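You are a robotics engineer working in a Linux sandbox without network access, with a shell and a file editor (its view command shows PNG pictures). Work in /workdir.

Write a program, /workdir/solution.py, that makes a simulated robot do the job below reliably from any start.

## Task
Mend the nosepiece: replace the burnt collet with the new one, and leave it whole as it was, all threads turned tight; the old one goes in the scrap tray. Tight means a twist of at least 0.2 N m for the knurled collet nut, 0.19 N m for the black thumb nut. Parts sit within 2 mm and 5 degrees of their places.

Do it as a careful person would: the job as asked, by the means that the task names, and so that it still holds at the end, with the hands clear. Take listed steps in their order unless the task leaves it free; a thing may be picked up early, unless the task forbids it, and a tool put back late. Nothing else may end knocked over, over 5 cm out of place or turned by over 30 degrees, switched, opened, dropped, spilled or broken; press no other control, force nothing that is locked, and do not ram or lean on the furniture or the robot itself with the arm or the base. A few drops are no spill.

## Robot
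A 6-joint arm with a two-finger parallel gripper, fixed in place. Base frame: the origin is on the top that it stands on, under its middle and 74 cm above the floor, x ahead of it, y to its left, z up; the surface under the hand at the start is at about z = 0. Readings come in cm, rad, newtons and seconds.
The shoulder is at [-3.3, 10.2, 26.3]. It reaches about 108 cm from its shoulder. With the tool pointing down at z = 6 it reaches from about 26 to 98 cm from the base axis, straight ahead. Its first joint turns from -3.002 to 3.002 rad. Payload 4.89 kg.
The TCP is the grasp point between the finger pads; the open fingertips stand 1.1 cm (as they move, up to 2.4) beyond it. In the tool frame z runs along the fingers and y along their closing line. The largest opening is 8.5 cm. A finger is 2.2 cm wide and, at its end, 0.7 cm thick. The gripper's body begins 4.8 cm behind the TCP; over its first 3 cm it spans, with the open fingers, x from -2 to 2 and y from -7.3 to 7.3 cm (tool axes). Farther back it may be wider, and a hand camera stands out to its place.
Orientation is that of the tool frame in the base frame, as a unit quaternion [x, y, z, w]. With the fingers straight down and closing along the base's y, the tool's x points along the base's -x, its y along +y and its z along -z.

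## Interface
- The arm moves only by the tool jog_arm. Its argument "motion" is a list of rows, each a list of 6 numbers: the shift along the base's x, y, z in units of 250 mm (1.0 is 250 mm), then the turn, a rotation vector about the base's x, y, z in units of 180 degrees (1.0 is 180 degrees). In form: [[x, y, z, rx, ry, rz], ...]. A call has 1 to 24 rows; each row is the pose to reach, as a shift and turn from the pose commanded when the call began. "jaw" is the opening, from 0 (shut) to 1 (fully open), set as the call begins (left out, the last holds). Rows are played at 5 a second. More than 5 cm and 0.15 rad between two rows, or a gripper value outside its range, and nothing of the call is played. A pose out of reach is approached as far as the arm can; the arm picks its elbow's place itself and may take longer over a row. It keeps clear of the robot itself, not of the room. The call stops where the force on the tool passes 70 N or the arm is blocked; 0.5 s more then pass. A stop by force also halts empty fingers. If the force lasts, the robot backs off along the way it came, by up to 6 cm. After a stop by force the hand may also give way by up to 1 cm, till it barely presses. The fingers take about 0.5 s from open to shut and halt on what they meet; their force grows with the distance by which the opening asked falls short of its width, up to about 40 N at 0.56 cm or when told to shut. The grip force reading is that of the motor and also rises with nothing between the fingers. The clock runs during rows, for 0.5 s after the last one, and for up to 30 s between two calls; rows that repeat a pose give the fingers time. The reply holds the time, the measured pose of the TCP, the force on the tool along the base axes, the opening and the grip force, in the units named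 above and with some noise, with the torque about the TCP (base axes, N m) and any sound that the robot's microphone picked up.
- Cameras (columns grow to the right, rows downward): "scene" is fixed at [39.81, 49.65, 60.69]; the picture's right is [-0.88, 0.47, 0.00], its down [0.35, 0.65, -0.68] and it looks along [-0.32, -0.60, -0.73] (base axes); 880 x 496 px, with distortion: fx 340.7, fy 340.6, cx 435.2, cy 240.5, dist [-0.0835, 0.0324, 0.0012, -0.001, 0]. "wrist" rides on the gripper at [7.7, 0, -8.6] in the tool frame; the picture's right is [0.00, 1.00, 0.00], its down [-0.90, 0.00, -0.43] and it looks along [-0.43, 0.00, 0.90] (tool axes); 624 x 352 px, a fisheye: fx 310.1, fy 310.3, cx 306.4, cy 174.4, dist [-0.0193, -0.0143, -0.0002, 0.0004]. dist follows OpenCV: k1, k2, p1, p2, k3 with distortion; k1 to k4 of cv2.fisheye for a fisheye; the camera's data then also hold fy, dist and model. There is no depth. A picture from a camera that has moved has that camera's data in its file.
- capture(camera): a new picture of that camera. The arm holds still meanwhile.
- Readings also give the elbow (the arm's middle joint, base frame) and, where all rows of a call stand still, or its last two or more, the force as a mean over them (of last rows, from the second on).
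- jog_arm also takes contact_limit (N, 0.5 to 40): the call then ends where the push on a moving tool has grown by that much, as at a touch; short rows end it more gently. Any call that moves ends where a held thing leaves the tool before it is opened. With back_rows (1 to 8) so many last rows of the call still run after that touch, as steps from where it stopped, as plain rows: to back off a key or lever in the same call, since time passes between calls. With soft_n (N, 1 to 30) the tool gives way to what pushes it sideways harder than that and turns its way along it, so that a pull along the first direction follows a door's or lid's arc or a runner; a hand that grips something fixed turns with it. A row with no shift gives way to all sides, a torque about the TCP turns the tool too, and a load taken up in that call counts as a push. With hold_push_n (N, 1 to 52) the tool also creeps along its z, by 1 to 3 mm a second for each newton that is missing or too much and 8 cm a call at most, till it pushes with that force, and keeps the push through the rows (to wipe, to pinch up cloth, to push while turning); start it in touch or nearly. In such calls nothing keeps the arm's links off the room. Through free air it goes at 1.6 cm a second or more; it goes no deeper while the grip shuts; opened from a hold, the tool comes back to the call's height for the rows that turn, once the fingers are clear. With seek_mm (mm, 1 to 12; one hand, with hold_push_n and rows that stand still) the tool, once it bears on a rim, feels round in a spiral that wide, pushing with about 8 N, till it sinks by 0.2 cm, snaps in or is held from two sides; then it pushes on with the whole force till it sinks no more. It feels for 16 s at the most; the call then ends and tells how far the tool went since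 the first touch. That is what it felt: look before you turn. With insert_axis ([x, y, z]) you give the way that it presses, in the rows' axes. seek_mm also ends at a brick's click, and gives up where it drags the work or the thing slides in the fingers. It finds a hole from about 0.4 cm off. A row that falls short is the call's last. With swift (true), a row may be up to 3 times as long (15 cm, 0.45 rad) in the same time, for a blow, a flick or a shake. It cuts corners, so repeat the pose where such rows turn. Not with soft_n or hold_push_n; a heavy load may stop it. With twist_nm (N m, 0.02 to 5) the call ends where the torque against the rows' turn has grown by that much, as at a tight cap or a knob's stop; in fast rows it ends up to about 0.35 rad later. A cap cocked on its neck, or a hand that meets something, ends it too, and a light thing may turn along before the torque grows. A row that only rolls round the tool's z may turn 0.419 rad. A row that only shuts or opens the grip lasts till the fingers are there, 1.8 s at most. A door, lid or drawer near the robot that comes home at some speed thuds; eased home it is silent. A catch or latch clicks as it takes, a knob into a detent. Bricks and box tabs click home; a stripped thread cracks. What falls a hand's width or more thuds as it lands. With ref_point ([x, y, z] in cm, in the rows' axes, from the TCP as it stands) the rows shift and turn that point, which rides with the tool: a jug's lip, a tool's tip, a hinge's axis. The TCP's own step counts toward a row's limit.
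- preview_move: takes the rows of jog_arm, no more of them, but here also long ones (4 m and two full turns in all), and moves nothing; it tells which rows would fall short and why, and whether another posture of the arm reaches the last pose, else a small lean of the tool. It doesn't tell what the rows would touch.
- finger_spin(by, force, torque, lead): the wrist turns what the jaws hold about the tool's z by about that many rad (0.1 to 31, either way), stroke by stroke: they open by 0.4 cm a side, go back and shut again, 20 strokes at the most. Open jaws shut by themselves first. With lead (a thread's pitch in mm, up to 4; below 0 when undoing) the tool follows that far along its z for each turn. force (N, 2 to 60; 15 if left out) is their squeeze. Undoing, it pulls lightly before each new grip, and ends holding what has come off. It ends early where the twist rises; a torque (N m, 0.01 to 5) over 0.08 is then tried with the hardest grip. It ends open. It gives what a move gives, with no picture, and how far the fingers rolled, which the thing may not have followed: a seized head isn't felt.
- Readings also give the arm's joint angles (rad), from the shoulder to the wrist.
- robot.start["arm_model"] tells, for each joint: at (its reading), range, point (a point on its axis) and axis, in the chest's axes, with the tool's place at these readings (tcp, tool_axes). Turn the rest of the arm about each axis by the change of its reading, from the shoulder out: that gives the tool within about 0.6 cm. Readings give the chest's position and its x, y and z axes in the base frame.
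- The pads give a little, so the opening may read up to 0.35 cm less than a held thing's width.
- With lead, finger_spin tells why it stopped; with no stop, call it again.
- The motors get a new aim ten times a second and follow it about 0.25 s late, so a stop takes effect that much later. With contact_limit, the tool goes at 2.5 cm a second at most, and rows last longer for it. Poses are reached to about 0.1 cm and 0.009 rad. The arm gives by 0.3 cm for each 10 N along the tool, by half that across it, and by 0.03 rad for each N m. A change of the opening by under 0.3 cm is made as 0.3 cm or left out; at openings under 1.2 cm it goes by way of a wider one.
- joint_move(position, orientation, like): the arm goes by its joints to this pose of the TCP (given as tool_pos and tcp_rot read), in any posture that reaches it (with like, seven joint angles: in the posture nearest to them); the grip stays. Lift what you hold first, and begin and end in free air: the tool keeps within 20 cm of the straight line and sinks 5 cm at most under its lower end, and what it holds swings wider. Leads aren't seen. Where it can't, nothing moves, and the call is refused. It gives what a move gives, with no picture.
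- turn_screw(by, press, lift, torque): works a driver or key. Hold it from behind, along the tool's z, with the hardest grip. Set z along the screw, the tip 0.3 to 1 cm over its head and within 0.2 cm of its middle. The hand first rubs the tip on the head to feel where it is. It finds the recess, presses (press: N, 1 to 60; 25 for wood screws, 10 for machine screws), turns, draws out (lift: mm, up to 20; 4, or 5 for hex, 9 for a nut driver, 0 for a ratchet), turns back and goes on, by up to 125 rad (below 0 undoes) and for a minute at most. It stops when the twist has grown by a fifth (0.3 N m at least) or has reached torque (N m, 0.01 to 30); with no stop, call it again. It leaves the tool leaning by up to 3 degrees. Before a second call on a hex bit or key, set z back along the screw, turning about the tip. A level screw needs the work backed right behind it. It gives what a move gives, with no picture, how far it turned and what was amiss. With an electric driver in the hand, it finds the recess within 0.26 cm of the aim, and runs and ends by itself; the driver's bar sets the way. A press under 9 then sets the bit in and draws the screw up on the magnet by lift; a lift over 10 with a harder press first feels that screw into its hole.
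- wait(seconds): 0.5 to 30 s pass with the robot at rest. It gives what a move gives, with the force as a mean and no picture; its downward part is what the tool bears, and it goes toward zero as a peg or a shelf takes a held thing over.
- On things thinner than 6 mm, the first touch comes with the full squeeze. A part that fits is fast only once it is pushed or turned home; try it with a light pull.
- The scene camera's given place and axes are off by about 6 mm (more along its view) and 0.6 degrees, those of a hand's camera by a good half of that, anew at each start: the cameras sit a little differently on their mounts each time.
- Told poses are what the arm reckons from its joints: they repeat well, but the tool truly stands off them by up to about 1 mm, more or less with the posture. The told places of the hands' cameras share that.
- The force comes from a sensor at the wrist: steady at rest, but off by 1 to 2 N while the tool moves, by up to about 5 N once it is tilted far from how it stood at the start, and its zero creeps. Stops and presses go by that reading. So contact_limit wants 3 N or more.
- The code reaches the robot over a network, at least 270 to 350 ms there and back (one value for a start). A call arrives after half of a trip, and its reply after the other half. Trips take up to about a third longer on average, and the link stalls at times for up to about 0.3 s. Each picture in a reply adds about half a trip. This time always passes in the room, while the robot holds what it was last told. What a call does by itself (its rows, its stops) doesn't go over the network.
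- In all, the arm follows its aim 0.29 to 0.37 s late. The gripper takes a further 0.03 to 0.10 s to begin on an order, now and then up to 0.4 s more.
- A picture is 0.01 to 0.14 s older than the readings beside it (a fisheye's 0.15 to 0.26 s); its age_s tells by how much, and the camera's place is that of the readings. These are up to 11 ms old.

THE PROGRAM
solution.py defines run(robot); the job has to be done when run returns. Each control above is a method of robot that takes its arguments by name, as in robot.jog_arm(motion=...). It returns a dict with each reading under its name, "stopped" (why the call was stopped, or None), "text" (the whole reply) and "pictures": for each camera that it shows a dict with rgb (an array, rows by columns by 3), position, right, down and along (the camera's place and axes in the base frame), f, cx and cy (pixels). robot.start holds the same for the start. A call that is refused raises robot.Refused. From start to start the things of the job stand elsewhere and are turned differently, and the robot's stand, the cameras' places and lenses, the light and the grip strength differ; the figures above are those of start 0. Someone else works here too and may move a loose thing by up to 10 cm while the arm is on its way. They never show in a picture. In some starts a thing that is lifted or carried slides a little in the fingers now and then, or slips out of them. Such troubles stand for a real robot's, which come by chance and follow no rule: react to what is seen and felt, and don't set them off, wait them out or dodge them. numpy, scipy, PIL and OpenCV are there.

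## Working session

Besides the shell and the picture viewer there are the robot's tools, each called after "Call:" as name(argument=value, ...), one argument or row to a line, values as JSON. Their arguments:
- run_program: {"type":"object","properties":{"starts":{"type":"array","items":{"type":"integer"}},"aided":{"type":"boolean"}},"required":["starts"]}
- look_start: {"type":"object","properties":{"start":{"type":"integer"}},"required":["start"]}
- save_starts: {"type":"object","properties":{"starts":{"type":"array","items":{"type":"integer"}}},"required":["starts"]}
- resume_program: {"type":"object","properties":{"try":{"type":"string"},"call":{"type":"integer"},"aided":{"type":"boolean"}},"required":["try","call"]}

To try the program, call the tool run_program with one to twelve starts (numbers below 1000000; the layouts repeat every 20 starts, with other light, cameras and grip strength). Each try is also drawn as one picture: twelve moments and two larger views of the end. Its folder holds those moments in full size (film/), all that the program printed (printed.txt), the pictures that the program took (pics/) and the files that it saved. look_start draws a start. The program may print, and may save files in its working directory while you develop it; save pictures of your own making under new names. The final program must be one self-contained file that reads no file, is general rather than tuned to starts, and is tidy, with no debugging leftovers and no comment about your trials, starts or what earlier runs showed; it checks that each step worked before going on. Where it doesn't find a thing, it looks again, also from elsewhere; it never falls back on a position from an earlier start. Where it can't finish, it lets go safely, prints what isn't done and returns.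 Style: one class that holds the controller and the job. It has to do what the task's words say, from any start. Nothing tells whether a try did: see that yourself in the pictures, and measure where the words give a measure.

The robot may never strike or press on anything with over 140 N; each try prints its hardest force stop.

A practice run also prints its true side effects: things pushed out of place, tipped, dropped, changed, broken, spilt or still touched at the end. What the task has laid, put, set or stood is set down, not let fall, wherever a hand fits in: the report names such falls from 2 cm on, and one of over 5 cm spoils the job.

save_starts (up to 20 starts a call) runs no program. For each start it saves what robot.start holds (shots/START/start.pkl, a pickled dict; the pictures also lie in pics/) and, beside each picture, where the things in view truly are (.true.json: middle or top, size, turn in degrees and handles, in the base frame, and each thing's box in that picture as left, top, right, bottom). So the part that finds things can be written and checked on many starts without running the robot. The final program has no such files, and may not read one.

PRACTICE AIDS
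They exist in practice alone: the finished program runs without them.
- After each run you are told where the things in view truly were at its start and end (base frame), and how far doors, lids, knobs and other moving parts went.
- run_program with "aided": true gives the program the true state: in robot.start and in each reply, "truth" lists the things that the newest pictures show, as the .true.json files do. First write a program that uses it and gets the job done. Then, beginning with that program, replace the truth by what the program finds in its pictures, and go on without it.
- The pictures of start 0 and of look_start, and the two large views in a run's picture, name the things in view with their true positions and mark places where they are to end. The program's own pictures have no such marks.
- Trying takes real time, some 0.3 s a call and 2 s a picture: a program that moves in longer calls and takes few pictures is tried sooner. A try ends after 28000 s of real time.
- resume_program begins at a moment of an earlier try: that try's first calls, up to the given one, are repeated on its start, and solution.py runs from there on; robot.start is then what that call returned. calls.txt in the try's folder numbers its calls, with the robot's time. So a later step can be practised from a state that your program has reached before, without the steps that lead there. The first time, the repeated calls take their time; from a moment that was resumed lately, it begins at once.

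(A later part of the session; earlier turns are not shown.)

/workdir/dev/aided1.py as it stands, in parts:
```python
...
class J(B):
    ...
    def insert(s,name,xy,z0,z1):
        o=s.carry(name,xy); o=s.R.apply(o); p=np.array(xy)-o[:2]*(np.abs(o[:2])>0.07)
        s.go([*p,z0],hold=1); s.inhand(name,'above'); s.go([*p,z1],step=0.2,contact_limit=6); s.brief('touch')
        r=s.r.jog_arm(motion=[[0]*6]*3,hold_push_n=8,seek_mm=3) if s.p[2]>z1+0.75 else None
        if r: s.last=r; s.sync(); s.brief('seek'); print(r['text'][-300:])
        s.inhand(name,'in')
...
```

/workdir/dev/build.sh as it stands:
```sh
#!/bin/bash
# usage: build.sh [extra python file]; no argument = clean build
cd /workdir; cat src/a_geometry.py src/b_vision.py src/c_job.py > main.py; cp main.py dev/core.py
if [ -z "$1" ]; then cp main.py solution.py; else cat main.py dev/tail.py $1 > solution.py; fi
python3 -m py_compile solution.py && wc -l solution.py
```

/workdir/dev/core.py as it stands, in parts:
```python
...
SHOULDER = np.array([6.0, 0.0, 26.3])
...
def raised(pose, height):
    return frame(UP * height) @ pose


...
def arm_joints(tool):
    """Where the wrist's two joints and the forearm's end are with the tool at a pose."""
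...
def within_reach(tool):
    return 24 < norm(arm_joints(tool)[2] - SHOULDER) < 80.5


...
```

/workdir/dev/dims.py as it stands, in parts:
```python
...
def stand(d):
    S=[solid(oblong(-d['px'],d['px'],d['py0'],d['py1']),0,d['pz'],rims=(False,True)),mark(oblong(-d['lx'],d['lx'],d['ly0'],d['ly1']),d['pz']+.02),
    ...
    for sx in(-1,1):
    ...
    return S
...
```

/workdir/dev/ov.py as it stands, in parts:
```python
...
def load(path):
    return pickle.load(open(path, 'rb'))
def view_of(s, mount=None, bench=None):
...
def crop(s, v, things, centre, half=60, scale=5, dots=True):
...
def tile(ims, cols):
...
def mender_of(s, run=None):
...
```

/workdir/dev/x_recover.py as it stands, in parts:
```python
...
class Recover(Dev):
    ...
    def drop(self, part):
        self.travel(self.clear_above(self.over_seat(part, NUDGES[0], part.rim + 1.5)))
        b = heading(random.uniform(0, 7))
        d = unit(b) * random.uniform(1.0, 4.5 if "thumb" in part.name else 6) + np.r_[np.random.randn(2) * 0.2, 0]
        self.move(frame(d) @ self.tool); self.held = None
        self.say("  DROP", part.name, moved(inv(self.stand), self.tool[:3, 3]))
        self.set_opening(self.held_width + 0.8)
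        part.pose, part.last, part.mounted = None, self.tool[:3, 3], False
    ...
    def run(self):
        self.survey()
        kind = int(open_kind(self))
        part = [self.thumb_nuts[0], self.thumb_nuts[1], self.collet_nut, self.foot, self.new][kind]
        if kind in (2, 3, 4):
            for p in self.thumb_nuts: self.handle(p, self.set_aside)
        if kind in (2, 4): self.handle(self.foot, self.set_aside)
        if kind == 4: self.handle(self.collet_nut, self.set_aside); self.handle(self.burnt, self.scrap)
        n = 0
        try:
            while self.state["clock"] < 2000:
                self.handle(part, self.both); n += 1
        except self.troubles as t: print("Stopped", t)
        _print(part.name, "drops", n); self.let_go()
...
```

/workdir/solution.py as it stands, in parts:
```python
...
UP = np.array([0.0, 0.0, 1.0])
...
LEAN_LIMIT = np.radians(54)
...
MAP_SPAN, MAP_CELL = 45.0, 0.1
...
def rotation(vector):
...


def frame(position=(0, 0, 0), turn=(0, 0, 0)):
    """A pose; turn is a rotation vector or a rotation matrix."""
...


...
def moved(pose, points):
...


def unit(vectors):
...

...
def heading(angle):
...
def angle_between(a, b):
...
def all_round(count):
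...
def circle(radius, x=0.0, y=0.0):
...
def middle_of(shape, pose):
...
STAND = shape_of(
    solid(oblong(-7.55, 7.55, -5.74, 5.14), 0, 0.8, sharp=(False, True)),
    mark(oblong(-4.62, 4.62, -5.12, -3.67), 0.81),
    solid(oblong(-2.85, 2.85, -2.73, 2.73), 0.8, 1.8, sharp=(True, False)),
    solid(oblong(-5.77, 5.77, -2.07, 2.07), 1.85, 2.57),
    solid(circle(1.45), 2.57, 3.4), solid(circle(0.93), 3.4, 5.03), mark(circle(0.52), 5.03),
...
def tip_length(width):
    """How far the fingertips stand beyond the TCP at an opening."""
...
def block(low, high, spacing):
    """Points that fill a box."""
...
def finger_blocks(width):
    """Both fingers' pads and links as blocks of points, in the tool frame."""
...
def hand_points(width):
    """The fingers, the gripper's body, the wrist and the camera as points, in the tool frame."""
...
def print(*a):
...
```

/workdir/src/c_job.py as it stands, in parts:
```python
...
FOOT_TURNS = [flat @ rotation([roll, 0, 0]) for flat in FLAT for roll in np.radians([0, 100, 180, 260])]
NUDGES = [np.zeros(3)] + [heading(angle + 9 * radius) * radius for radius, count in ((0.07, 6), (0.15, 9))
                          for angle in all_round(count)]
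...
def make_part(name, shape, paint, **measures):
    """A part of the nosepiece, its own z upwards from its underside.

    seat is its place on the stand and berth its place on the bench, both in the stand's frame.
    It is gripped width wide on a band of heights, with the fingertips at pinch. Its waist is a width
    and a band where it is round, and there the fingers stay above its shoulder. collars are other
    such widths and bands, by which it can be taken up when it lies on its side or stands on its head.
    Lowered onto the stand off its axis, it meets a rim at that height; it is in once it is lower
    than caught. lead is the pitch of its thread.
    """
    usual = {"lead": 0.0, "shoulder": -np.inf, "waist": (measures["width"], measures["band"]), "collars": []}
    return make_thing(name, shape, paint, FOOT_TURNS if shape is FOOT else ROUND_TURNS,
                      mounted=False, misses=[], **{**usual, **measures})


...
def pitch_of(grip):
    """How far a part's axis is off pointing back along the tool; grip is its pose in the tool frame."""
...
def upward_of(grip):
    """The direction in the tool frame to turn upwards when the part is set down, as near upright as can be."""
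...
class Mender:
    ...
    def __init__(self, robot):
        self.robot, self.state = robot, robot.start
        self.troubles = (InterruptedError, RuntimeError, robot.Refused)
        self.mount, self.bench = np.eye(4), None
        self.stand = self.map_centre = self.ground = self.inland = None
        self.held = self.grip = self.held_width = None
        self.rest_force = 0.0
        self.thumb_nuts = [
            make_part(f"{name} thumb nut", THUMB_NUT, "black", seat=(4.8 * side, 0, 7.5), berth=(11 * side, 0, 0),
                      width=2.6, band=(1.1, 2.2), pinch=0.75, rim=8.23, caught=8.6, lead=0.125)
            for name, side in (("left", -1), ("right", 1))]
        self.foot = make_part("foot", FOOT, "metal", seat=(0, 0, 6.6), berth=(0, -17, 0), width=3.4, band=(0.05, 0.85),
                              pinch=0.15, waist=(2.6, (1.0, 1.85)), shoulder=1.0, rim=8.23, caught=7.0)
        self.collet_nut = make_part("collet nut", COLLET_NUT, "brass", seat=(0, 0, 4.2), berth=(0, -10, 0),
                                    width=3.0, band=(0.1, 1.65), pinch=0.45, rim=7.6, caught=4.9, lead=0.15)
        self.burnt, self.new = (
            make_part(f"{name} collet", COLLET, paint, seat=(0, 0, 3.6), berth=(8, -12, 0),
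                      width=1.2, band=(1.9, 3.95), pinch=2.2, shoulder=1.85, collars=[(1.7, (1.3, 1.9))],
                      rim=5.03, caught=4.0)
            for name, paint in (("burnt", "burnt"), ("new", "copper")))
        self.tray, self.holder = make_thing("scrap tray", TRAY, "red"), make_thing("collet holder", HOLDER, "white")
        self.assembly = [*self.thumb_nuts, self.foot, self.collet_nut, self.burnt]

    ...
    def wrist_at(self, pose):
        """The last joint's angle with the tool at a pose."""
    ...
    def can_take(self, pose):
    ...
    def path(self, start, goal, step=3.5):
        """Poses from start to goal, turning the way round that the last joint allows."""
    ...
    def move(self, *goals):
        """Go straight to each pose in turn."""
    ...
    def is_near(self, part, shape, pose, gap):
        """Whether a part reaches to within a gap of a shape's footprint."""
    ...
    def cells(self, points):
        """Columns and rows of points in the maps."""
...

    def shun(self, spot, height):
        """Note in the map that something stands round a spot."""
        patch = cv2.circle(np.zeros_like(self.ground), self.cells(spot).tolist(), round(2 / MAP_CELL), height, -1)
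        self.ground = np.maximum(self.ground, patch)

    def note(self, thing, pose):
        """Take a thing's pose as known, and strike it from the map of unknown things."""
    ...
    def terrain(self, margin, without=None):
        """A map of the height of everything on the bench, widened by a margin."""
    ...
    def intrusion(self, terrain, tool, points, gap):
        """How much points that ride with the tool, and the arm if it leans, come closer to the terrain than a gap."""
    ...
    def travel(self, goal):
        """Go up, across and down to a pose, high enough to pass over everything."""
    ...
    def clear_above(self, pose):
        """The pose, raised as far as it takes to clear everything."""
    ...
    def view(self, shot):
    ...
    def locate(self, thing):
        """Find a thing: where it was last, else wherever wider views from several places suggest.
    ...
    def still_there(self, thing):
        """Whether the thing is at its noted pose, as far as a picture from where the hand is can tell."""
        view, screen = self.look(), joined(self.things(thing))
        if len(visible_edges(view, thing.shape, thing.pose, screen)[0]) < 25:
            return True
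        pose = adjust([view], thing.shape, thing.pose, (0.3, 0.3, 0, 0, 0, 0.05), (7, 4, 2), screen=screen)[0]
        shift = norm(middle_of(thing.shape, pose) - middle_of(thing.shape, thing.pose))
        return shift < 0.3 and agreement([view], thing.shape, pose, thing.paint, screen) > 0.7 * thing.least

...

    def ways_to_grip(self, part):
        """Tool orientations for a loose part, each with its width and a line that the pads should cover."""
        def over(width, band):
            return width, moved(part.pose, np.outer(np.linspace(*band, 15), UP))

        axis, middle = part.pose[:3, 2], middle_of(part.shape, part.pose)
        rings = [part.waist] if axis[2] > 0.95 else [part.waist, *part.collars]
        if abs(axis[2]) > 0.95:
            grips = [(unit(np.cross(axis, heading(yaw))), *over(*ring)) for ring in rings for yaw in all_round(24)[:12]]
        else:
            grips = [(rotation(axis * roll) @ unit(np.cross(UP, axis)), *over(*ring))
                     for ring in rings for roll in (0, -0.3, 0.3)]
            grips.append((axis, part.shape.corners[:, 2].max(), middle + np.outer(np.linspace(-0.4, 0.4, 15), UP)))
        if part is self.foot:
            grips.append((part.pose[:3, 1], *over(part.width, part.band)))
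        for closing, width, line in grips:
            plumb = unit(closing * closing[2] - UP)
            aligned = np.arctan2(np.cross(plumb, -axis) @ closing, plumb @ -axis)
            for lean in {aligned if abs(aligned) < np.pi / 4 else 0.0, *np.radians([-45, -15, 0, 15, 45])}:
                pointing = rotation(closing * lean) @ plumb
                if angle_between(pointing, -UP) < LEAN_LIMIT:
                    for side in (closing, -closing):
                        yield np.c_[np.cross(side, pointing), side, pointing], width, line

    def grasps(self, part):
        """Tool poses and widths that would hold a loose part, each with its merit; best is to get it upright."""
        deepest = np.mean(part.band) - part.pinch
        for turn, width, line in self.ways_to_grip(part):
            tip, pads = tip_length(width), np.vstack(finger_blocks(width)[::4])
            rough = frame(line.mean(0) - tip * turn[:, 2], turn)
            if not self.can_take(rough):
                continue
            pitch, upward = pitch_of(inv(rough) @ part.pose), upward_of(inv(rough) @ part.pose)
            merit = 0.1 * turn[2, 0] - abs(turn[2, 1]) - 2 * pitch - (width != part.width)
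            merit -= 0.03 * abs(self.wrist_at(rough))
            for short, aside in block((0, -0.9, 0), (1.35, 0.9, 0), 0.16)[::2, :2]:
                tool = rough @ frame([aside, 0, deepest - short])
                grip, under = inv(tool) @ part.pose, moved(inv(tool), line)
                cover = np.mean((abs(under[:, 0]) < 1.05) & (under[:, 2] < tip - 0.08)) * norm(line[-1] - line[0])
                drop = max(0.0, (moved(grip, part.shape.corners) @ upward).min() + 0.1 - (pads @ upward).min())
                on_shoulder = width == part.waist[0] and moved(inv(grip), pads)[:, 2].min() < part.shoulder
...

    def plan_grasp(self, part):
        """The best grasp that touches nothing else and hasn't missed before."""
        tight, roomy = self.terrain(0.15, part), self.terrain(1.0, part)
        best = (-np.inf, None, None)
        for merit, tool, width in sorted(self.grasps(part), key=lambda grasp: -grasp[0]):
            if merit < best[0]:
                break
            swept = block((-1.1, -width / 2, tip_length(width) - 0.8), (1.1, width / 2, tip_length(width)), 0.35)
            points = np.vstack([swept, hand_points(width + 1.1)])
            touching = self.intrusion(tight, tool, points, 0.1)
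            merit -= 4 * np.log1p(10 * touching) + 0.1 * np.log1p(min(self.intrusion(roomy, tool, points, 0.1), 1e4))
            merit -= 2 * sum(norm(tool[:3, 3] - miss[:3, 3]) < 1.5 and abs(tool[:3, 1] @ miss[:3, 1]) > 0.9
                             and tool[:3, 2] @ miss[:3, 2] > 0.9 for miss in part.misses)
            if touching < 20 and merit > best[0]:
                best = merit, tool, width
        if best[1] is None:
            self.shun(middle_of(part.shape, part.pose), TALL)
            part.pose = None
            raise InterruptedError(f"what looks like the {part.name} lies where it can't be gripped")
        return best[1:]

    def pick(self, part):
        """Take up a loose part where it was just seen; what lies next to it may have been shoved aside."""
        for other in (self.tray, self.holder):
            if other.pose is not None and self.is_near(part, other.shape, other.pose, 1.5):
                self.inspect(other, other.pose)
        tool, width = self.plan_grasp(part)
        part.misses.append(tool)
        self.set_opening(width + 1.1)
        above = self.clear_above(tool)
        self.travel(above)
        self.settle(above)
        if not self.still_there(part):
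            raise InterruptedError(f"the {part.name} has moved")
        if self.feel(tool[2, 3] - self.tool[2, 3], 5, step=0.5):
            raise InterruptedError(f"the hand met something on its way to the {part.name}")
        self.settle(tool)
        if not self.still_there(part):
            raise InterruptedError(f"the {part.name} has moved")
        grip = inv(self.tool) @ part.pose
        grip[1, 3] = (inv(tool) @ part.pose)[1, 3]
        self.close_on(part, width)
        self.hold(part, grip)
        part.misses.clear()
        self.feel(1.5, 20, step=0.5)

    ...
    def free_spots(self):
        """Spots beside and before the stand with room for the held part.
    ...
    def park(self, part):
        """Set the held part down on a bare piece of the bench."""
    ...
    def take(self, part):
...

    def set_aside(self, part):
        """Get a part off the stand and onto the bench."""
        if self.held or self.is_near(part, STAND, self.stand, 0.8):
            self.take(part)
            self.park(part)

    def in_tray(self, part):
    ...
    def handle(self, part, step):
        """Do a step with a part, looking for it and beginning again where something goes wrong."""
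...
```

View /workdir/viz/g.png

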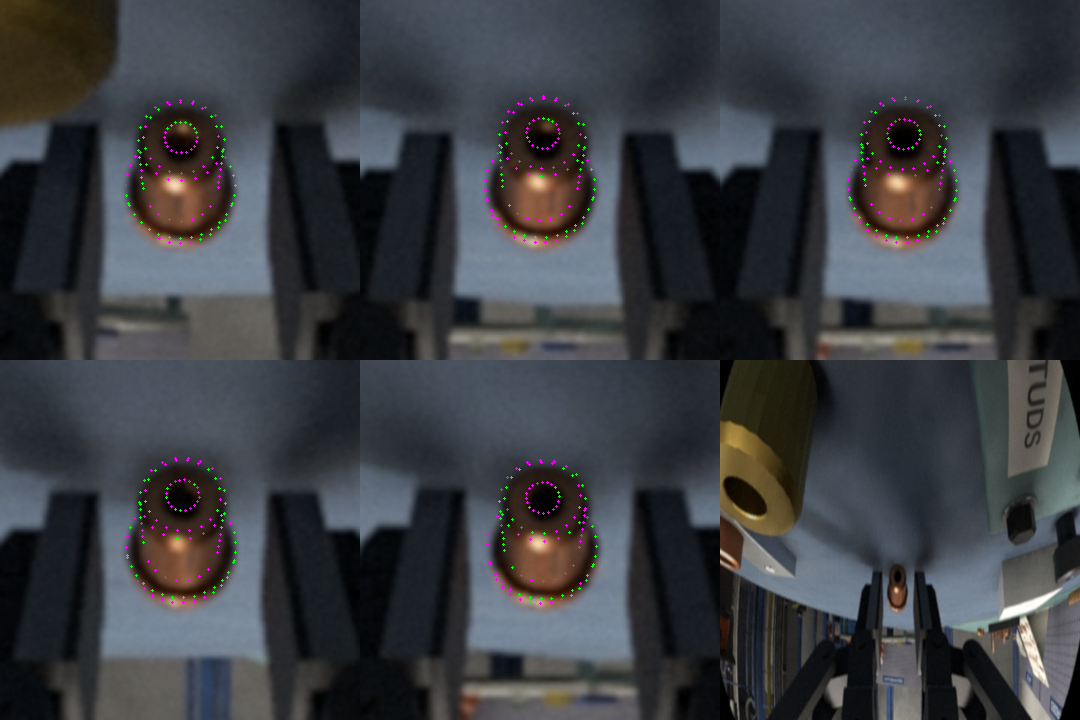

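```bash
cd /workdir && python3 - <<'E'
p='src/c_job.py'; s=open(p).read()
def rep(a,b):
    global s
    assert s.count(a)==1,(a,s.count(a))
    s=s.replace(a,b)
rep('''        shift = norm(middle_of(thing.shape, pose) - middle_of(thing.shape, thing.pose))
''','''        noted = middle_of(thing.shape, thing.pose)
        shift = norm(np.cross(middle_of(thing.shape, pose) - noted, unit(noted - view.pose[:3, 3])))
''')
rep('''    It is gripped width wide on a band of heights, with the fingertips at pinch. Its waist is a width
    and a band where it is round, and there the fingers stay above its shoulder. collars are other
    such widths and bands, by which it can be taken up when it lies on its side or stands on its head.
    Lowered onto the stand off its axis, it meets a rim at that height; it is in once it is lower
    than caught. lead is the pitch of its thread.
    """
    usual = {"lead": 0.0, "shoulder": -np.inf, "waist": (measures["width"], measures["band"]), "collars": []}
''','''    It is gripped width wide on a band of heights, with the fingertips at pinch. rings are where it is
    round, from the top down: each a width, a band, and the heights that the fingers must keep between.
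    Lowered onto the stand off its axis, it meets a rim at that height; it is in once it is lower
    than caught. lead is the pitch of its thread.
    """
    usual = {"lead": 0.0, "rings": [(measures["width"], measures["band"], ANYWHERE)]}
''')
rep('''NUDGES = [''','''ANYWHERE = (-np.inf, np.inf)
COLLET_RINGS = [(1.2, (1.9, 3.95), (1.85, np.inf)), (1.7, (1.3, 1.9), ANYWHERE), (0.92, (0.05, 1.3), (-np.inf, 1.33))]
NUDGES = [''')
rep("pinch=0.15, waist=(2.6, (1.0, 1.85)), shoulder=1.0, rim=8.23, caught=7.0)","pinch=0.15, rings=[(2.6, (1.0, 1.85), (1.0, np.inf))], rim=8.23, caught=7.0)")
rep('''                      width=1.2, band=(1.9, 3.95), pinch=2.2, shoulder=1.85, collars=[(1.7, (1.3, 1.9))],
                      rim=5.03, caught=4.0)
''','''                      width=1.2, band=(1.9, 3.95), pinch=2.2, rings=COLLET_RINGS, rim=5.03, caught=4.0)
''')
a=s.index('    def ways_to_grip'); b=s.index('    def plan_grasp')
s=s[:a]+'''    def ways_to_grip(self, part):
        """Tool orientations for a loose part, each with a width, a line for the pads to cover, and their bounds."""
        def over(width, band, bounds):
            return width, moved(part.pose, np.outer(np.linspace(*band, 15), UP)), bounds

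        axis, middle = part.pose[:3, 2], middle_of(part.shape, part.pose)
        if abs(axis[2]) > 0.95:
            closings, grips = [unit(np.cross(axis, heading(yaw))) for yaw in all_round(24)[:12]], []
        else:
            closings = [rotation(axis * roll) @ unit(np.cross(UP, axis)) for roll in (0, -0.3, 0.3)]
            line = middle + np.outer(np.linspace(-0.4, 0.4, 15), UP)
            grips = [(axis, part.shape.corners[:, 2].max(), line, ANYWHERE)]
        grips += [(closing, *over(*ring)) for ring in part.rings[:1 if axis[2] > 0.95 else None] for closing in closings]
        if part is self.foot:
            grips.append((part.pose[:3, 1], *over(part.width, part.band, ANYWHERE)))
        for closing, *grip in grips:
            plumb = unit(closing * closing[2] - UP)
            aligned = np.arctan2(np.cross(plumb, -axis) @ closing, plumb @ -axis)
            for lean in {aligned if abs(aligned) < np.pi / 4 else 0.0, *np.radians([-45, -15, 0, 15, 45])}:
                pointing = rotation(closing * lean) @ plumb
                if angle_between(pointing, -UP) < LEAN_LIMIT:
                    for side in (closing, -closing):
                        yield np.c_[np.cross(side, pointing), side, pointing], *grip

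    def grasps(self, part):
        """Tool poses and widths that would hold a loose part, each with its merit; best is to get it upright."""
        deepest = np.mean(part.band) - part.pinch
        for turn, width, line, (lowest, highest) in self.ways_to_grip(part):
            tip, pads = tip_length(width), np.vstack(finger_blocks(width)[::4])
            rough = frame(line.mean(0) - tip * turn[:, 2], turn)
            if not self.can_take(rough):
                continue
            pitch, upward = pitch_of(inv(rough) @ part.pose), upward_of(inv(rough) @ part.pose)
            merit = 0.1 * turn[2, 0] - abs(turn[2, 1]) - 2 * pitch - (width != part.width)
            merit -= 0.03 * abs(self.wrist_at(rough))
            for short, aside in block((0, -0.9, 0), (1.35, 0.9, 0), 0.16)[::2, :2]:
                tool = rough @ frame([aside, 0, deepest - short])
                grip, under = inv(tool) @ part.pose, moved(inv(tool), line)
                cover = np.mean((abs(under[:, 0]) < 1.05) & (under[:, 2] < tip - 0.08)) * norm(line[-1] - line[0])
                drop = max(0.0, (moved(grip, part.shape.corners) @ upward).min() + 0.1 - (pads @ upward).min())
                heights = moved(inv(grip), pads)[:, 2]
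                if cover > 0.45 and drop < 0.5 and lowest <= heights.min() and heights.max() <= highest:
                    yield merit + 0.8 * min(cover, 1.0) - 0.3 * (short + abs(aside) + drop), tool, width

'''+s[b:]
rep('''    def shun(self, spot, height):
        """Note in the map that something stands round a spot."""
        patch = cv2.circle(np.zeros_like(self.ground), self.cells(spot).tolist(), round(2 / MAP_CELL), height, -1)
''','''    def shun(self, spot, height, radius=2.0):
        """Note in the map that something stands round a spot."""
        patch = cv2.circle(np.zeros_like(self.ground), self.cells(spot).tolist(), round(radius / MAP_CELL), height, -1)
''')
rep('''    def pick(self, part):
        """Take up a loose part where it was just seen; what lies next to it may have been shoved aside."""
''','''    def make_room(self, part):
        """Move the other loose parts away from round a part that the hand has missed."""
        for other in (*self.assembly[:-1], self.new):
            spot = middle_of(part.shape, part.pose)
            loose = other.pose is not None and not (other.mounted or other.misses)
            if loose and norm(moved(other.pose, other.shape.edges[:, :3]) - spot, axis=1).min() < 4:
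                self.shun(spot, 0.05, 7.0)
                self.handle(other, self.move_away)
                self.locate(part)

    def pick(self, part):
        """Take up a loose part where it was just seen; what lies next to it may have been shoved aside."""
        if part.misses:
            self.make_room(part)
''')
rep('''    def set_aside(self, part):
        """Get a part off the stand and onto the bench."""
        if self.held or self.is_near(part, STAND, self.stand, 0.8):
            self.take(part)
            self.park(part)
''','''    def move_away(self, part):
        self.take(part)
        self.park(part)

    def set_aside(self, part):
        """Get a part off the stand and onto the bench."""
        if self.held or self.is_near(part, STAND, self.stand, 0.8):
            self.move_away(part)
''')
open(p,'w').write(s)
E
dev/build.sh; awk 'length>120' solution.py
cat > /tmp/t.py <<'E'
import sys,time; sys.path.insert(0,'/workdir/dev')
from ov import *
for run,n in (('039_start613',54),('040_start616',205),('040_start616',257),('040_start609',83),('040_start619',76),('040_start613',159)):
    run='/workdir/runs/'+run
    s=load(run+'/s%03d.pkl'%n); m=mender_of(s,run); part=m.new
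    if part.pose is None: part.pose=m.stand@frame([4.01,4.31,4.85],[np.pi,0,0])
    m.note(part,part.pose); t=time.time(); pose=part.pose
    tool,w=m.plan_grasp(part); g=inv(tool)@pose
    print(run[-12:],w,'slant %.0f pitch %.0f'%(np.degrees(angle_between(tool[:3,2],-UP)),np.degrees(pitch_of(g))),g[:3,3].round(2),m.intrusion(m.terrain(0.15,part),tool,hand_points(w+1.1),0.1),round(time.time()-t,1))
    m.held,m.grip,m.held_width=part,g,w
    print('   park',moved(inv(m.stand),next(m.free_spots())[0]).round(1))
E
python3 /tmp/t.py
```

```text
1399 solution.py
        grips += [(closing, *over(*ring)) for ring in part.rings[:1 if axis[2] > 0.95 else None] for closing in closings]
039_start613 0.92 slant 45 pitch 135 [0.18 0.   1.87] 0.0 3.1
   park [ -4. -25.  -0.]
040_start616 0.92 slant 17 pitch 99 [-0.23  0.    2.1 ] 0.0 2.8
   park [ 12. -11.   0.]
040_start616 0.92 slant 17 pitch 97 [-0.23  0.    2.12] 0.0 2.8
   park [ 12. -11.   0.]
040_start609 0.92 slant 0 pitch 97 [0.23 0.   1.81] 0.0 2.6
   park [-15.   -6.    0.1]
040_start619 1.2 slant 15 pitch 80 [3.78 0.   2.84] 7.963762284789544 3.1
   park [ 18. -11.  -0.]
040_start613 1.2 slant 45 pitch 52 [-2.16  0.    4.44] 0.0 0.4
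   park [ 12. -13.  -0.]
```

```bash
cd /workdir && python3 - <<'E'
p='src/c_job.py'; s=open(p).read()
def rep(a,b):
    global s
    assert s.count(a)==1,(a,s.count(a))
    s=s.replace(a,b)
rep('''        grips += [(closing, *over(*ring)) for ring in part.rings[:1 if axis[2] > 0.95 else None] for closing in closings]
''','''        rings = part.rings[:1] if axis[2] > 0.95 else part.rings
        grips += [(closing, *over(*ring)) for ring in rings for closing in closings]
''')
open(p,'w').write(s)
p='dev/x_recover.py'; s=open(p).read()
rep('''        self.move(frame(d) @ self.tool); self.held = None
''','''        if random.random() < 0.5:
            nut = random.choice([o for o in (*self.thumb_nuts, self.collet_nut) if o is not part and o.pose is not None and not o.mounted])
            spot = nut.pose[:3, 3] * [1, 1, 0] + heading(random.uniform(0, 7)) * random.uniform(0.9, 1.6)
            self.travel(self.clear_above(frame(np.r_[spot[:2], 3.0] - (self.tool @ self.grip)[:3, 3]) @ self.tool))
        else:
            self.move(frame(d) @ self.tool)
        self.held = None
''')
rep("self.state[\"clock\"] < 2000","self.state[\"clock\"] < 2300")
open(p,'w').write(s)
E
dev/build.sh dev/x_recover.py
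```

```text
1520 solution.py
```

Call:
run_program(
  starts=[620,621,623,625,627,629,630,633,636,639],
  aided=true,
)

```text
start 620: the program ran to its end; ended at 2634 s after 1295 calls; force stops 0; side effects: none; picture: runs/041_start620/film.png
truly, at the start (base frame, cm): new collet middle [73.3, 19.8, 2.0], turned 127.0 degrees; aluminium foot middle [75.0, 10.0, 7.6], turned -180.0 degrees; knurled collet nut middle [75.0, 10.0, 5.1], turned -180.0 degrees; black thumb nut middle [79.8, 10.0, 8.6], turned -180.0 degrees; black thumb nut middle [70.2, 10.0, 8.6], turned -180.0 degrees; gun scrap top [51.2, -3.4, 0.4], turned -152.0 degrees; white collet holder middle [55.0, 12.0, 1.1], turned -180.0 degrees; scrap tray middle [51.2, -3.4, 1.5], turned -152.0 degrees
truly, at the end (base frame, cm): new collet middle [86.0, 22.0, 0.8], turned -120.0 degrees; aluminium foot middle [75.0, 27.5, 1.0], turned -165.0 degrees; knurled collet nut middle [76.9, 22.1, 0.9], turned -150.0 degrees; black thumb nut middle [85.9, 10.1, 1.1], turned 144.0 degrees; black thumb nut middle [63.9, 10.0, 1.1], turned 149.0 degrees; burnt collet middle [51.5, -3.4, 2.4], turned 165.0 degrees; gun scrap top [51.2, -3.4, 0.4], turned -152.0 degrees; white collet holder middle [55.0, 12.0, 1.1], turned -180.0 degrees
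Trying again: the foot slipped out of the fingers.
Stopped the new collet could not be set upright
new collet drops 10

start 621: the program ran to its end; ended at 2480 s after 1181 calls; force stops 0; side effects: none; picture: runs/041_start621/film.png
truly, at the start (base frame, cm): new collet middle [10.8, -67.2, 2.0], turned -130.0 degrees; aluminium foot middle [20.0, -75.0, 7.5], turned 90.0 degrees; knurled collet nut middle [20.0, -75.0, 5.1], turned 90.0 degrees; black thumb nut middle [20.0, -79.8, 8.6], turned 90.0 degrees; black thumb nut middle [20.0, -70.2, 8.6], turned 90.0 degrees; burnt collet middle [20.0, -75.0, 5.6], turned 90.0 degrees; gun scrap top [11.5, -55.2, 0.4], turned 91.0 degrees; leaflet middle [-8.6, -98.0, 13.3], turned 107.0 degrees; pencil middle [-22.0, -51.0, 0.4], turned 102.0 degrees; scrap tray middle [11.5, -55.2, 1.5], turned 91.0 degrees
truly, at the end (base frame, cm): new collet middle [31.3, -70.3, 0.8], turned 132.0 degrees; aluminium foot middle [36.9, -75.2, 1.0], turned 105.0 degrees; knurled collet nut middle [30.0, -75.1, 0.9], turned 149.0 degrees; black thumb nut middle [19.8, -86.1, 1.1], turned 53.0 degrees; black thumb nut middle [19.1, -63.1, 1.2], turned 47.0 degrees; burnt collet middle [11.6, -55.2, 2.4], turned 75.0 degrees; gun scrap top [11.5, -55.2, 0.4], turned 91.0 degrees; white collet holder middle [22.0, -55.0, 1.1], turned 90.0 degrees; scrap tray middle [11.5, -55.2, 1.5], turned 91.0 degrees
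Trying again: the fingers did not close on the new collet.
Trying again: the fingers did not close on the new collet.
Trying again: the new collet has moved.
Trying again: the fingers did not close on the new collet.
Trying again: the new collet slipped out of the fingers.
new collet drops 6

start 623: the program ran to its end; ended at 2654 s after 1251 calls; force stops 0; side effects: none; picture: runs/041_start623/film.png
truly, at the start (base frame, cm): new collet middle [75.3, 15.3, 2.0], turned -63.0 degrees; aluminium foot middle [75.0, 5.0, 7.6], turned -180.0 degrees; knurled collet nut middle [75.0, 5.0, 5.1], turned -180.0 degrees; black thumb nut middle [79.8, 5.0, 8.6], turned -180.0 degrees; black thumb nut middle [70.2, 5.0, 8.6], turned -180.0 degrees; gun scrap top [58.2, -14.5, 0.4], turned -165.0 degrees; white collet holder middle [55.0, 7.0, 1.1], turned -180.0 degrees; scrap tray middle [58.2, -14.5, 1.5], turned -165.0 degrees
truly, at the end (base frame, cm): new collet middle [71.8, 17.6, 0.8], turned 180.0 degrees; aluminium foot middle [69.1, 33.0, 1.0], turned -91.0 degrees; knurled collet nut middle [69.7, 22.3, 0.9], turned -136.0 degrees; black thumb nut middle [86.1, 5.0, 1.1], turned 149.0 degrees; black thumb nut middle [67.0, 14.1, 1.1], turned 151.0 degrees; burnt collet middle [58.5, -14.6, 2.4], turned 150.0 degrees; gun scrap top [58.2, -14.5, 0.4], turned -165.0 degrees; white collet holder middle [55.0, 7.0, 1.1], turned 180.0 degrees; scrap tray middle [58.2, -14.5, 1.5], turned -165.0 degrees
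Trying again: the new collet slipped out of the fingers.
Trying again: the hand met something on its way to the new collet.
Trying again: the new collet has moved.
Trying again: the hand met something on its way to the new collet.
new collet drops 10

start 625: the program ran to its end; ended at 2428 s after 1182 calls; force stops 0; side effects: none; picture: runs/041_start625/film.png
truly, at the start (base frame, cm): new collet middle [57.5, 8.7, 2.0], turned 68.0 degrees; aluminium foot middle [75.0, -5.0, 7.6], turned -180.0 degrees; knurled collet nut middle [75.0, -5.0, 5.1], turned -180.0 degrees; black thumb nut middle [79.8, -5.0, 8.6], turned -180.0 degrees; black thumb nut middle [70.2, -5.0, 8.6], turned -180.0 degrees; gun scrap top [50.7, -19.8, 0.4], turned -170.0 degrees; white collet holder middle [55.0, -3.0, 1.1], turned -180.0 degrees; scrap tray middle [50.7, -19.8, 1.5], turned -170.0 degrees
truly, at the end (base frame, cm): new collet middle [78.4, -3.5, 4.6], turned 129.0 degrees; aluminium foot middle [75.0, 12.1, 1.0], turned -180.0 degrees; knurled collet nut middle [69.0, 6.9, 0.9], turned -121.0 degrees; black thumb nut middle [86.0, -5.0, 1.1], turned 142.0 degrees; black thumb nut middle [63.4, -5.1, 1.1], turned 126.0 degrees; burnt collet middle [50.6, -19.9, 2.4], turned 135.0 degrees; gun scrap top [50.7, -19.8, 0.4], turned -170.0 degrees; white collet holder middle [55.0, -3.0, 1.1], turned -180.0 degrees; scrap tray middle [50.7, -19.8, 1.5], turned -170.0 degrees; leaflet middle [97.7, -36.0, 13.3], turned -168.0 degrees
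new collet drops 12

start 627: the program ran to its end; ended at 697 s after 310 calls; force stops 0; side effects: none; picture: runs/041_start627/film.png
truly, at the start (base frame, cm): new collet middle [80.5, 23.0, 2.0], turned 122.0 degrees; aluminium foot middle [75.0, 10.0, 7.6], turned -180.0 degrees; knurled collet nut middle [75.0, 10.0, 5.1], turned -180.0 degrees; black thumb nut middle [79.8, 10.0, 8.6], turned -180.0 degrees; black thumb nut middle [70.2, 10.0, 8.6], turned -180.0 degrees; gun scrap top [55.0, 0.3, 0.4], turned -1.0 degrees
truly, at the end (base frame, cm): new collet middle [83.1, 27.8, 0.8], turned 127.0 degrees; aluminium foot middle [75.0, 27.0, 1.0], turned -165.0 degrees; knurled collet nut middle [75.1, 20.1, 0.9], turned -134.0 degrees; black thumb nut middle [86.0, 10.0, 1.1], turned 149.0 degrees; black thumb nut middle [64.1, 10.1, 1.1], turned 146.0 degrees; burnt collet middle [54.8, 0.2, 2.4], turned 165.0 degrees; gun scrap top [55.0, 0.3, 0.4], turned -1.0 degrees; white collet holder middle [55.0, 12.0, 1.1], turned 180.0 degrees
Stopped there is no room to set the new collet down
new collet drops 1

start 629: the program ran to its end; ended at 898 s after 424 calls; force stops 0; side effects: none; picture: runs/041_start629/film.png
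truly, at the start (base frame, cm): new collet middle [68.1, 16.1, 2.0], turned -130.0 degrees; aluminium foot middle [75.0, 0.0, 7.6], turned -180.0 degrees; knurled collet nut middle [75.0, 0.0, 5.1], turned -180.0 degrees; black thumb nut middle [79.8, 0.0, 8.6], turned -180.0 degrees; black thumb nut middle [70.2, 0.0, 8.6], turned -180.0 degrees; gun scrap top [50.0, -9.3, 0.4], turned -178.0 degrees; white collet holder middle [55.0, 2.0, 1.1], turned 180.0 degrees; scrap tray middle [50.0, -9.3, 1.5], turned -178.0 degrees
truly, at the end (base frame, cm): new collet middle [80.3, 20.8, 0.8], turned 33.0 degrees; aluminium foot middle [77.0, 17.0, 1.0], turned -180.0 degrees; knurled collet nut middle [75.0, 10.0, 0.9], turned -125.0 degrees; black thumb nut middle [86.0, -0.1, 1.1], turned 140.0 degrees; black thumb nut middle [63.8, 0.1, 1.1], turned 140.0 degrees; burnt collet middle [50.0, -9.5, 2.4], turned 150.0 degrees; gun scrap top [50.0, -9.3, 0.4], turned -178.0 degrees; white collet holder middle [55.0, 2.0, 1.1], turned 180.0 degrees
Stopped there is no room to set the new collet down
new collet drops 3

start 630: the program ran to its end; ended at 1019 s after 479 calls; force stops 0; side effects: none; picture: runs/041_start630/film.png
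truly, at the start (base frame, cm): new collet middle [70.8, -15.1, 2.0], turned 178.0 degrees; aluminium foot middle [75.0, 0.0, 7.6], turned -180.0 degrees; knurled collet nut middle [75.0, 0.0, 5.1], turned -180.0 degrees; black thumb nut middle [79.8, 0.0, 8.6], turned -180.0 degrees; black thumb nut middle [70.2, 0.0, 8.6], turned -180.0 degrees; gun scrap top [52.4, -10.7, 0.4], turned -152.0 degrees; two-way radio middle [28.0, -39.0, 9.3], turned -168.0 degrees; pencil middle [51.0, -42.0, 0.4], turned -168.0 degrees; scrap tray middle [52.4, -10.7, 1.5], turned -152.0 degrees
truly, at the end (base frame, cm): new collet middle [65.4, 3.4, 0.8], turned 169.0 degrees; aluminium foot middle [82.2, 18.9, 1.0], turned -179.0 degrees; knurled collet nut middle [75.0, 10.0, 0.9], turned -125.0 degrees; black thumb nut middle [86.0, 0.0, 1.1], turned 139.0 degrees; black thumb nut middle [64.0, 0.0, 1.1], turned 141.0 degrees; burnt collet middle [52.3, -10.9, 2.4], turned 150.0 degrees; gun scrap top [52.4, -10.7, 0.4], turned -152.0 degrees; white collet holder middle [55.0, 2.0, 1.1], turned -180.0 degrees; scrap tray middle [52.4, -10.7, 1.5], turned -152.0 degrees
Stopped there is no room to set the new collet down
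new collet drops 3

start 633: the program ran to its end; ended at 2614 s after 1244 calls; force stops 0; side effects: none; picture: runs/041_start633/film.png
truly, at the start (base frame, cm): new collet middle [65.8, -0.3, 2.0], turned 90.0 degrees; aluminium foot middle [80.0, -5.0, 7.6], turned 0.0 degrees; knurled collet nut middle [80.0, -5.0, 5.1], turned 0.0 degrees; black thumb nut middle [75.2, -5.0, 8.6], turned 0.0 degrees; black thumb nut middle [84.8, -5.0, 8.6], turned 0.0 degrees; gun scrap top [95.7, 8.7, 0.4], turned -7.0 degrees; leaflet middle [60.8, 19.1, 13.3], turned -8.0 degrees
truly, at the end (base frame, cm): new collet middle [77.2, 4.3, 0.8], turned -175.0 degrees; aluminium foot middle [80.0, -22.1, 1.0], turned -30.0 degrees; knurled collet nut middle [80.0, -15.1, 0.9], turned 41.0 degrees; black thumb nut middle [69.1, -5.1, 1.1], turned -38.0 degrees; black thumb nut middle [91.0, -5.1, 1.1], turned -39.0 degrees; burnt collet middle [95.5, 8.8, 2.4], turned 0.0 degrees; gun scrap top [95.7, 8.8, 0.4], turned -7.0 degrees; leaflet middle [60.7, 19.3, 13.3], turned -7.0 degrees; scrap tray middle [95.7, 8.8, 1.5], turned -7.0 degrees; white collet holder middle [100.0, -7.0, 1.1], turned 0.0 degrees
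Trying again: the hand met something on its way to the new collet.
Trying again: the hand met something on its way to the new collet.
Trying again: the hand met something on its way to the new collet.
new collet drops 14

start 636: the program ran to its end; ended at 2709 s after 1246 calls; force stops 0; side effects: none; picture: runs/041_start636/film.png
truly, at the start (base frame, cm): new collet middle [76.8, 11.6, 2.0], turned 18.0 degrees; aluminium foot middle [75.0, 5.0, 7.6], turned -180.0 degrees; knurled collet nut middle [75.0, 5.0, 5.1], turned -180.0 degrees; black thumb nut middle [79.8, 5.0, 8.6], turned -180.0 degrees; black thumb nut middle [70.2, 5.0, 8.6], turned -180.0 degrees; gun scrap top [51.6, -10.8, 0.4], turned -162.0 degrees; scrap tray middle [51.6, -10.8, 1.5], turned -162.0 degrees; white collet holder middle [55.0, 7.0, 1.1], turned -180.0 degrees; pencil middle [51.0, -37.0, 0.4], turned -168.0 degrees; two-way radio middle [28.0, -34.0, 9.3], turned -168.0 degrees
truly, at the end (base frame, cm): new collet middle [73.6, -20.2, 0.8], turned 132.0 degrees; aluminium foot middle [75.0, 22.0, 1.0], turned 180.0 degrees; knurled collet nut middle [73.9, 15.0, 0.9], turned -148.0 degrees; black thumb nut middle [86.0, 5.0, 1.1], turned 150.0 degrees; black thumb nut middle [64.0, 5.1, 1.1], turned 136.0 degrees; burnt collet middle [51.9, -10.9, 2.4], turned 149.0 degrees; gun scrap top [51.6, -10.8, 0.4], turned -162.0 degrees; scrap tray middle [51.6, -10.8, 1.5], turned -162.0 degrees; white collet holder middle [55.0, 7.0, 1.1], turned -180.0 degrees; pencil middle [51.0, -37.0, 0.4], turned -168.0 degrees; two-way radio middle [28.0, -34.0, 9.3], turned -168.0 degrees
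Trying again: the arm did not get there (out of reach).
Trying again: the arm did not get there (out of reach).
Trying again: the arm did not get there (out of reach).
Trying again: the arm did not get there (out of reach).
Trying again: the arm did not get there (out of reach).
Stopped the new collet is nowhere to be seen
new collet drops 6

start 639: the program ran to its end; ended at 2366 s after 1129 calls; force stops 0; side effects: none; picture: runs/041_start639/film.png
truly, at the start (base frame, cm): new collet middle [81.8, 25.7, 2.0], turned 18.0 degrees; aluminium foot middle [75.0, 10.0, 7.6], turned -180.0 degrees; knurled collet nut middle [75.0, 10.0, 5.1], turned -180.0 degrees; black thumb nut middle [79.8, 10.0, 8.6], turned -180.0 degrees; black thumb nut middle [70.2, 10.0, 8.6], turned -180.0 degrees; gun scrap top [51.1, -1.3, 0.4], turned 154.0 degrees; white collet holder middle [55.0, 12.0, 1.1], turned -180.0 degrees; scrap tray middle [51.1, -1.3, 1.5], turned 154.0 degrees
truly, at the end (base frame, cm): new collet middle [62.7, 6.1, 0.8], turned 154.0 degrees; aluminium foot middle [74.0, 28.1, 1.0], turned -165.0 degrees; knurled collet nut middle [75.0, 20.1, 0.9], turned -133.0 degrees; black thumb nut middle [85.7, 10.1, 1.1], turned 146.0 degrees; black thumb nut middle [64.0, 10.1, 1.1], turned 150.0 degrees; burnt collet middle [51.0, -1.5, 2.4], turned 166.0 degrees; gun scrap top [51.0, -1.3, 0.4], turned 154.0 degrees; white collet holder middle [54.9, 12.0, 1.1], turned 180.0 degrees; scrap tray middle [51.0, -1.3, 1.5], turned 154.0 degrees; leaflet middle [86.6, -22.8, 13.3], turned 177.0 degrees
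new collet drops 12
```

```bash
cd /workdir && for s in 627 629 630 620 636; do echo == $s; grep -v "settle left\|free?\|still.*True" runs/041_start$s/log.txt | cut -c1-150 | tac | sed '/DROP/q' | tac | head -22; done
```

```text
== 627
t  578 s032   DROP new collet [-3.27 -0.85 12.23]
t  580 s032 == both new collet calls 242
t  598 s035   sight new collet 0.54 at [ -8.04 -17.78   0.81] tilt 96 err [-0.07 -0.   -0.01] true tilt 96 n16 1.9s
t  618 s038   identify new collet 0.52 at [ -8.07 -17.77   0.8 ] tilt 96 err [-0.04 -0.01 -0.01] true tilt 96 n37 6.1s
t  618 s038   plan new collet w 1.7 z 2.80 slant 45 pitch 51 [0.64 0.   3.19] q6 2.62 intr 0.00 3.6s
PRINT Stopped there is no room to set the new collet down
t  686 s040   felt 4 z 2.82 base 1.01 [0.0, 0.8, 2.6]
t  687 s040   release new collet at [ -8.15 -17.78   0.81] tilt 96
== 629
t  787 s061   DROP new collet [-10.15  -1.22  10.87]
t  788 s061 == both new collet calls 328
t  805 s064   sight new collet 0.38 at [ -5.31 -20.78   0.72] tilt 102 err [ 0.03 -0.05 -0.12] true tilt 96 n16 1.8s
t  805 s064   sight new collet 0.20 at [ -5.88 -19.01   2.3 ] tilt 25 err [ 0.6  -1.81  1.46] true tilt 96 n16 2.0s
t  824 s067   identify new collet 0.39 at [ -5.26 -20.8    0.77] tilt 96 err [-0.02 -0.02 -0.07] true tilt 96 n37 5.4s
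t  824 s067   plan new collet w 1.7 z 2.64 slant 45 pitch 51 [0.5  0.   2.88] q6 0.92 intr 0.00 4.1s
PRINT Stopped there is no room to set the new collet down
t  887 s069   felt 4 z 2.72 base 0.96 [0.3, -0.8, 1.3]
t  888 s069   release new collet at [ -5.28 -20.76   0.78] tilt 96
== 630
t  886 s067   DROP new collet [10.7  -1.39 10.65]
t  887 s067 == both new collet calls 369
t  905 s070   sight new collet 0.38 at [ 9.71 -3.4   0.74] tilt 98 err [-0.03  0.01 -0.03] true tilt 97 n16 2.3s
t  905 s070   sight new collet 0.39 at [ -6.65 -17.48   2.66] tilt 119 err [16.31 14.09  1.92] true tilt 97 n16 2.1s
t  905 s070   sight new collet 0.28 at [ -8.47 -18.85   0.93] tilt 102 err [18.13 15.47  0.2 ] true tilt 97 n5 1.3s
t  925 s073   identify new collet 0.25 at [ -7.37 -19.43   1.56] tilt 104 err [17.03 16.05  0.83] true tilt 97 n37 4.2s
t  943 s076   identify new collet 0.44 at [ 9.74 -3.4   0.84] tilt 96 err [-0.06  0.01  0.07] true tilt 97 n37 6.4s
t  943 s076   plan new collet w 1.7 z 2.99 slant 45 pitch 51 [0.5  0.   3.18] q6 -0.91 intr 0.00 7.2s
PRINT Stopped there is no room to set the new collet down
t 1008 s078   felt 4 z 2.95 base 1.06 [-0.3, 0.8, 2.0]
t 1009 s078   release new collet at [ 9.78 -3.41  0.81] tilt 96
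== 620
t 2191 s214   DROP new collet [ -1.4  -13.09  10.68]
t 2192 s214 == both new collet calls 856
t 2209 s217   sight new collet 0.43 at [ -3.25 -14.9    0.77] tilt 95 err [ 0.03  0.08 -0.01] true tilt 97 n16 1.9s
t 2226 s220   identify new collet 0.49 at [ -3.24 -14.87   0.81] tilt 97 err [0.02 0.05 0.02] true tilt 97 n37 2.1s
t 2226 s220   plan new collet w 1.2 z 2.97 slant 17 pitch 97 [ 3.35 -0.    2.01] q6 -0.44 intr 0.22 3.8s
t 2264 s224   slide new collet 0.00 at [-11.01 -12.03   6.88] tilt 90 err [ 0.01 -0.06 -0.02] true tilt 90
t 2270 s224   felt 4 z 3.23 base 0.85 [-0.2, 0.3, 0.8]
t 2271 s224   release new collet at [-11.03 -12.02   0.85] tilt 90
t 2289 s227   identify new collet 0.50 at [-10.99 -11.92   0.81] tilt 96 err [-0.02  0.04  0.01] true tilt 97 n37 1.4s
t 2289 s227   plan new collet w 1.2 z 2.81 slant 15 pitch 81 [3.04 0.   2.67] q6 1.01 intr 0.00 0.9s
t 2322 s231   slide new collet 0.00 at [-11.06 -11.97   6.9 ] tilt 90 err [-0.04 -0.02  0.  ] true tilt 91
t 2328 s231   felt 4 z 3.06 base 0.84 [-0.3, 0.2, 0.8]
t 2330 s231   release new collet at [-11.05 -11.96   0.83] tilt 90
t 2347 s234   identify new collet 0.51 at [-11.11 -11.87   0.81] tilt 97 err [ 0.01 -0.01  0.01] true tilt 97 n37 1.4s
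t 2347 s234   plan new collet w 1.2 z 2.80 slant 15 pitch 82 [3.04 0.   2.63] q6 1.04 intr 0.00 1.0s
t 2380 s238   slide new collet 0.00 at [-10.97 -12.     6.86] tilt 90 err [-0.03  0.01  0.06] true tilt 90
t 2386 s238   felt 4 z 3.01 base 0.85 [-0.6, -0.1, 0.9]
t 2388 s238   release new collet at [-11.07 -11.97   0.85] tilt 90
t 2406 s241   identify new collet 0.51 at [-11.14 -11.89   0.8 ] tilt 97 err [-0.07  0.    0.01] true tilt 97 n37 2.1s
t 2406 s241   plan new collet w 1.2 z 2.79 slant 15 pitch 82 [ 3.05 -0.    2.62] q6 1.04 intr 0.00 1.0s
t 2434 s245   slide new collet 0.00 at [-10.96 -12.     6.82] tilt 90 err [-0.04  0.01  0.02] true tilt 90
t 2440 s245   felt 4 z 2.97 base 0.83 [-0.4, -0.5, 1.0]
== 636
t 1626 s147   DROP new collet [ 0.57  0.5  11.73]
t 1627 s147 == both new collet calls 635
t 1740 s165   sight new collet 0.22 at [-0.82 23.6   2.36] tilt 74 err [2.24 1.64 1.51] true tilt 97 n16 0.5s
t 1745 s165   SHORT [94.56 -6.76 27.36] out of reach, approached as far as the arm can: row 2 (row 2: joint 3 at its end (1 is at the shoulder); short
PRINT Trying again: the arm did not get there (out of reach).
t 1762 s168   sight new collet 0.20 at [ 2.23 24.44  3.32] tilt 83 err [-0.81  0.8   2.48] true tilt 97 n16 0.6s
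t 1780 s171   sight new collet 0.30 at [ 1.84 24.08  1.89] tilt 96 err [-0.42  1.16  1.04] true tilt 97 n16 1.1s
t 1800 s174   identify new collet 0.13 at [ 1.78 24.12  1.72] tilt 130 err [-0.36  1.12  0.87] true tilt 97 n27 1.2s
t 1876 s186   sight new collet 0.28 at [-0.55 23.78  2.24] tilt 75 err [1.97 1.46 1.39] true tilt 97 n16 0.9s
t 1882 s186   SHORT [95.24 -3.42 25.44] out of reach, approached as far as the arm can: row 3 (row 3: joint 3 at its end (1 is at the shoulder); short
PRINT Trying again: the arm did not get there (out of reach).
t 1917 s192   sight new collet 0.28 at [ 1.89 24.13  1.85] tilt 94 err [-0.47  1.11  1.  ] true tilt 97 n16 0.4s
t 1938 s195   identify new collet 0.12 at [ 1.72 24.2   1.9 ] tilt 49 err [-0.3   1.04  1.05] true tilt 97 n26 1.5s
t 2033 s210   sight new collet 0.26 at [ -0.22 -16.99   2.07] tilt 132 err [ 1.68 42.22  1.2 ] true tilt 97 n6 1.0s
t 2053 s213   identify new collet 0.23 at [ -0.02 -17.04   2.09] tilt 135 err [ 1.48 42.28  1.23] true tilt 97 n1 0.1s
t 2089 s219   sight new collet 0.28 at [ 1.82 24.11  1.82] tilt 96 err [-0.4   1.13  0.98] true tilt 97 n16 0.6s
t 2109 s222   identify new collet 0.17 at [-0.25 23.52  0.64] tilt 99 err [ 1.67  1.72 -0.2 ] true tilt 97 n27 1.7s
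t 2186 s234   sight new collet 0.23 at [-1.05 23.45  2.72] tilt 69 err [2.47 1.78 1.87] true tilt 97 n16 1.0s
t 2192 s234   SHORT [95.26 -3.42 25.44] out of reach, approached as far as the arm can: row 2 (row 2: joint 3 at its end (1 is at the shoulder); short
PRINT Trying again: the arm did not get there (out of reach).
t 2302 s252   sight new collet 0.27 at [-0.68 23.69  2.5 ] tilt 71 err [2.1  1.54 1.66] true tilt 97 n16 0.7s
t 2308 s252   SHORT [95.31 -3.44 25.56] out of reach, approached as far as the arm can: row 2 (row 2: joint 3 at its end (1 is at the shoulder); short
```

```bash
cd /workdir && cat > /tmp/t.py <<'E'
import sys,time; sys.path.insert(0,'/workdir/dev')
from ov import *
run='/workdir/runs/041_start620'
s=load(run+'/s228.pkl'); m=mender_of(s,run); part=m.new; m.note(part,part.pose)
print(moved(inv(m.stand),middle_of(part.shape,part.pose)), (inv(m.stand)@part.pose)[:3,2])
for turn,width,line,b in m.ways_to_grip(part):
    rough=frame(line.mean(0)-tip_length(width)*turn[:,2],turn); p=np.degrees(pitch_of(inv(rough)@part.pose))
    if p<60 and width==1.2: print('%.0f'%p,'cam up %.2f'%turn[2,0],'wrist %.2f'%m.wrist_at(rough),within_reach(rough),round(norm(arm_joints(rough)[2]-SHOULDER),1),m.intrusion(m.terrain(0.15,part),raised(rough,0.2),hand_points(2.3),0.1))
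ims=[]
for n in (169,170,171,172,173,174):
    s=load('/workdir/runs/041_start636/s%03d.pkl'%n); v=view_of(s)
    ims.append(crop(s,v,[],[73.6,-20.2,0.8],half=90,scale=2,dots=False))
cv2.imwrite('viz/g.png',tile(ims,3))
E
python3 /tmp/t.py
```

```text
[-10.98855333 -11.92091015   0.81121509] [-0.53159803  0.84100684 -0.10055361]
51 cam up 0.71 wrist 0.74 False 81.2 0.0
51 cam up -0.71 wrist -2.40 False 81.2 0.0
51 cam up 0.68 wrist 0.87 False 87.6 1.6860003591864285
51 cam up -0.68 wrist -2.27 False 87.6 1.6860003591864285
51 cam up 0.68 wrist 0.62 True 75.1 inf
51 cam up -0.68 wrist -2.52 True 75.1 inf
```

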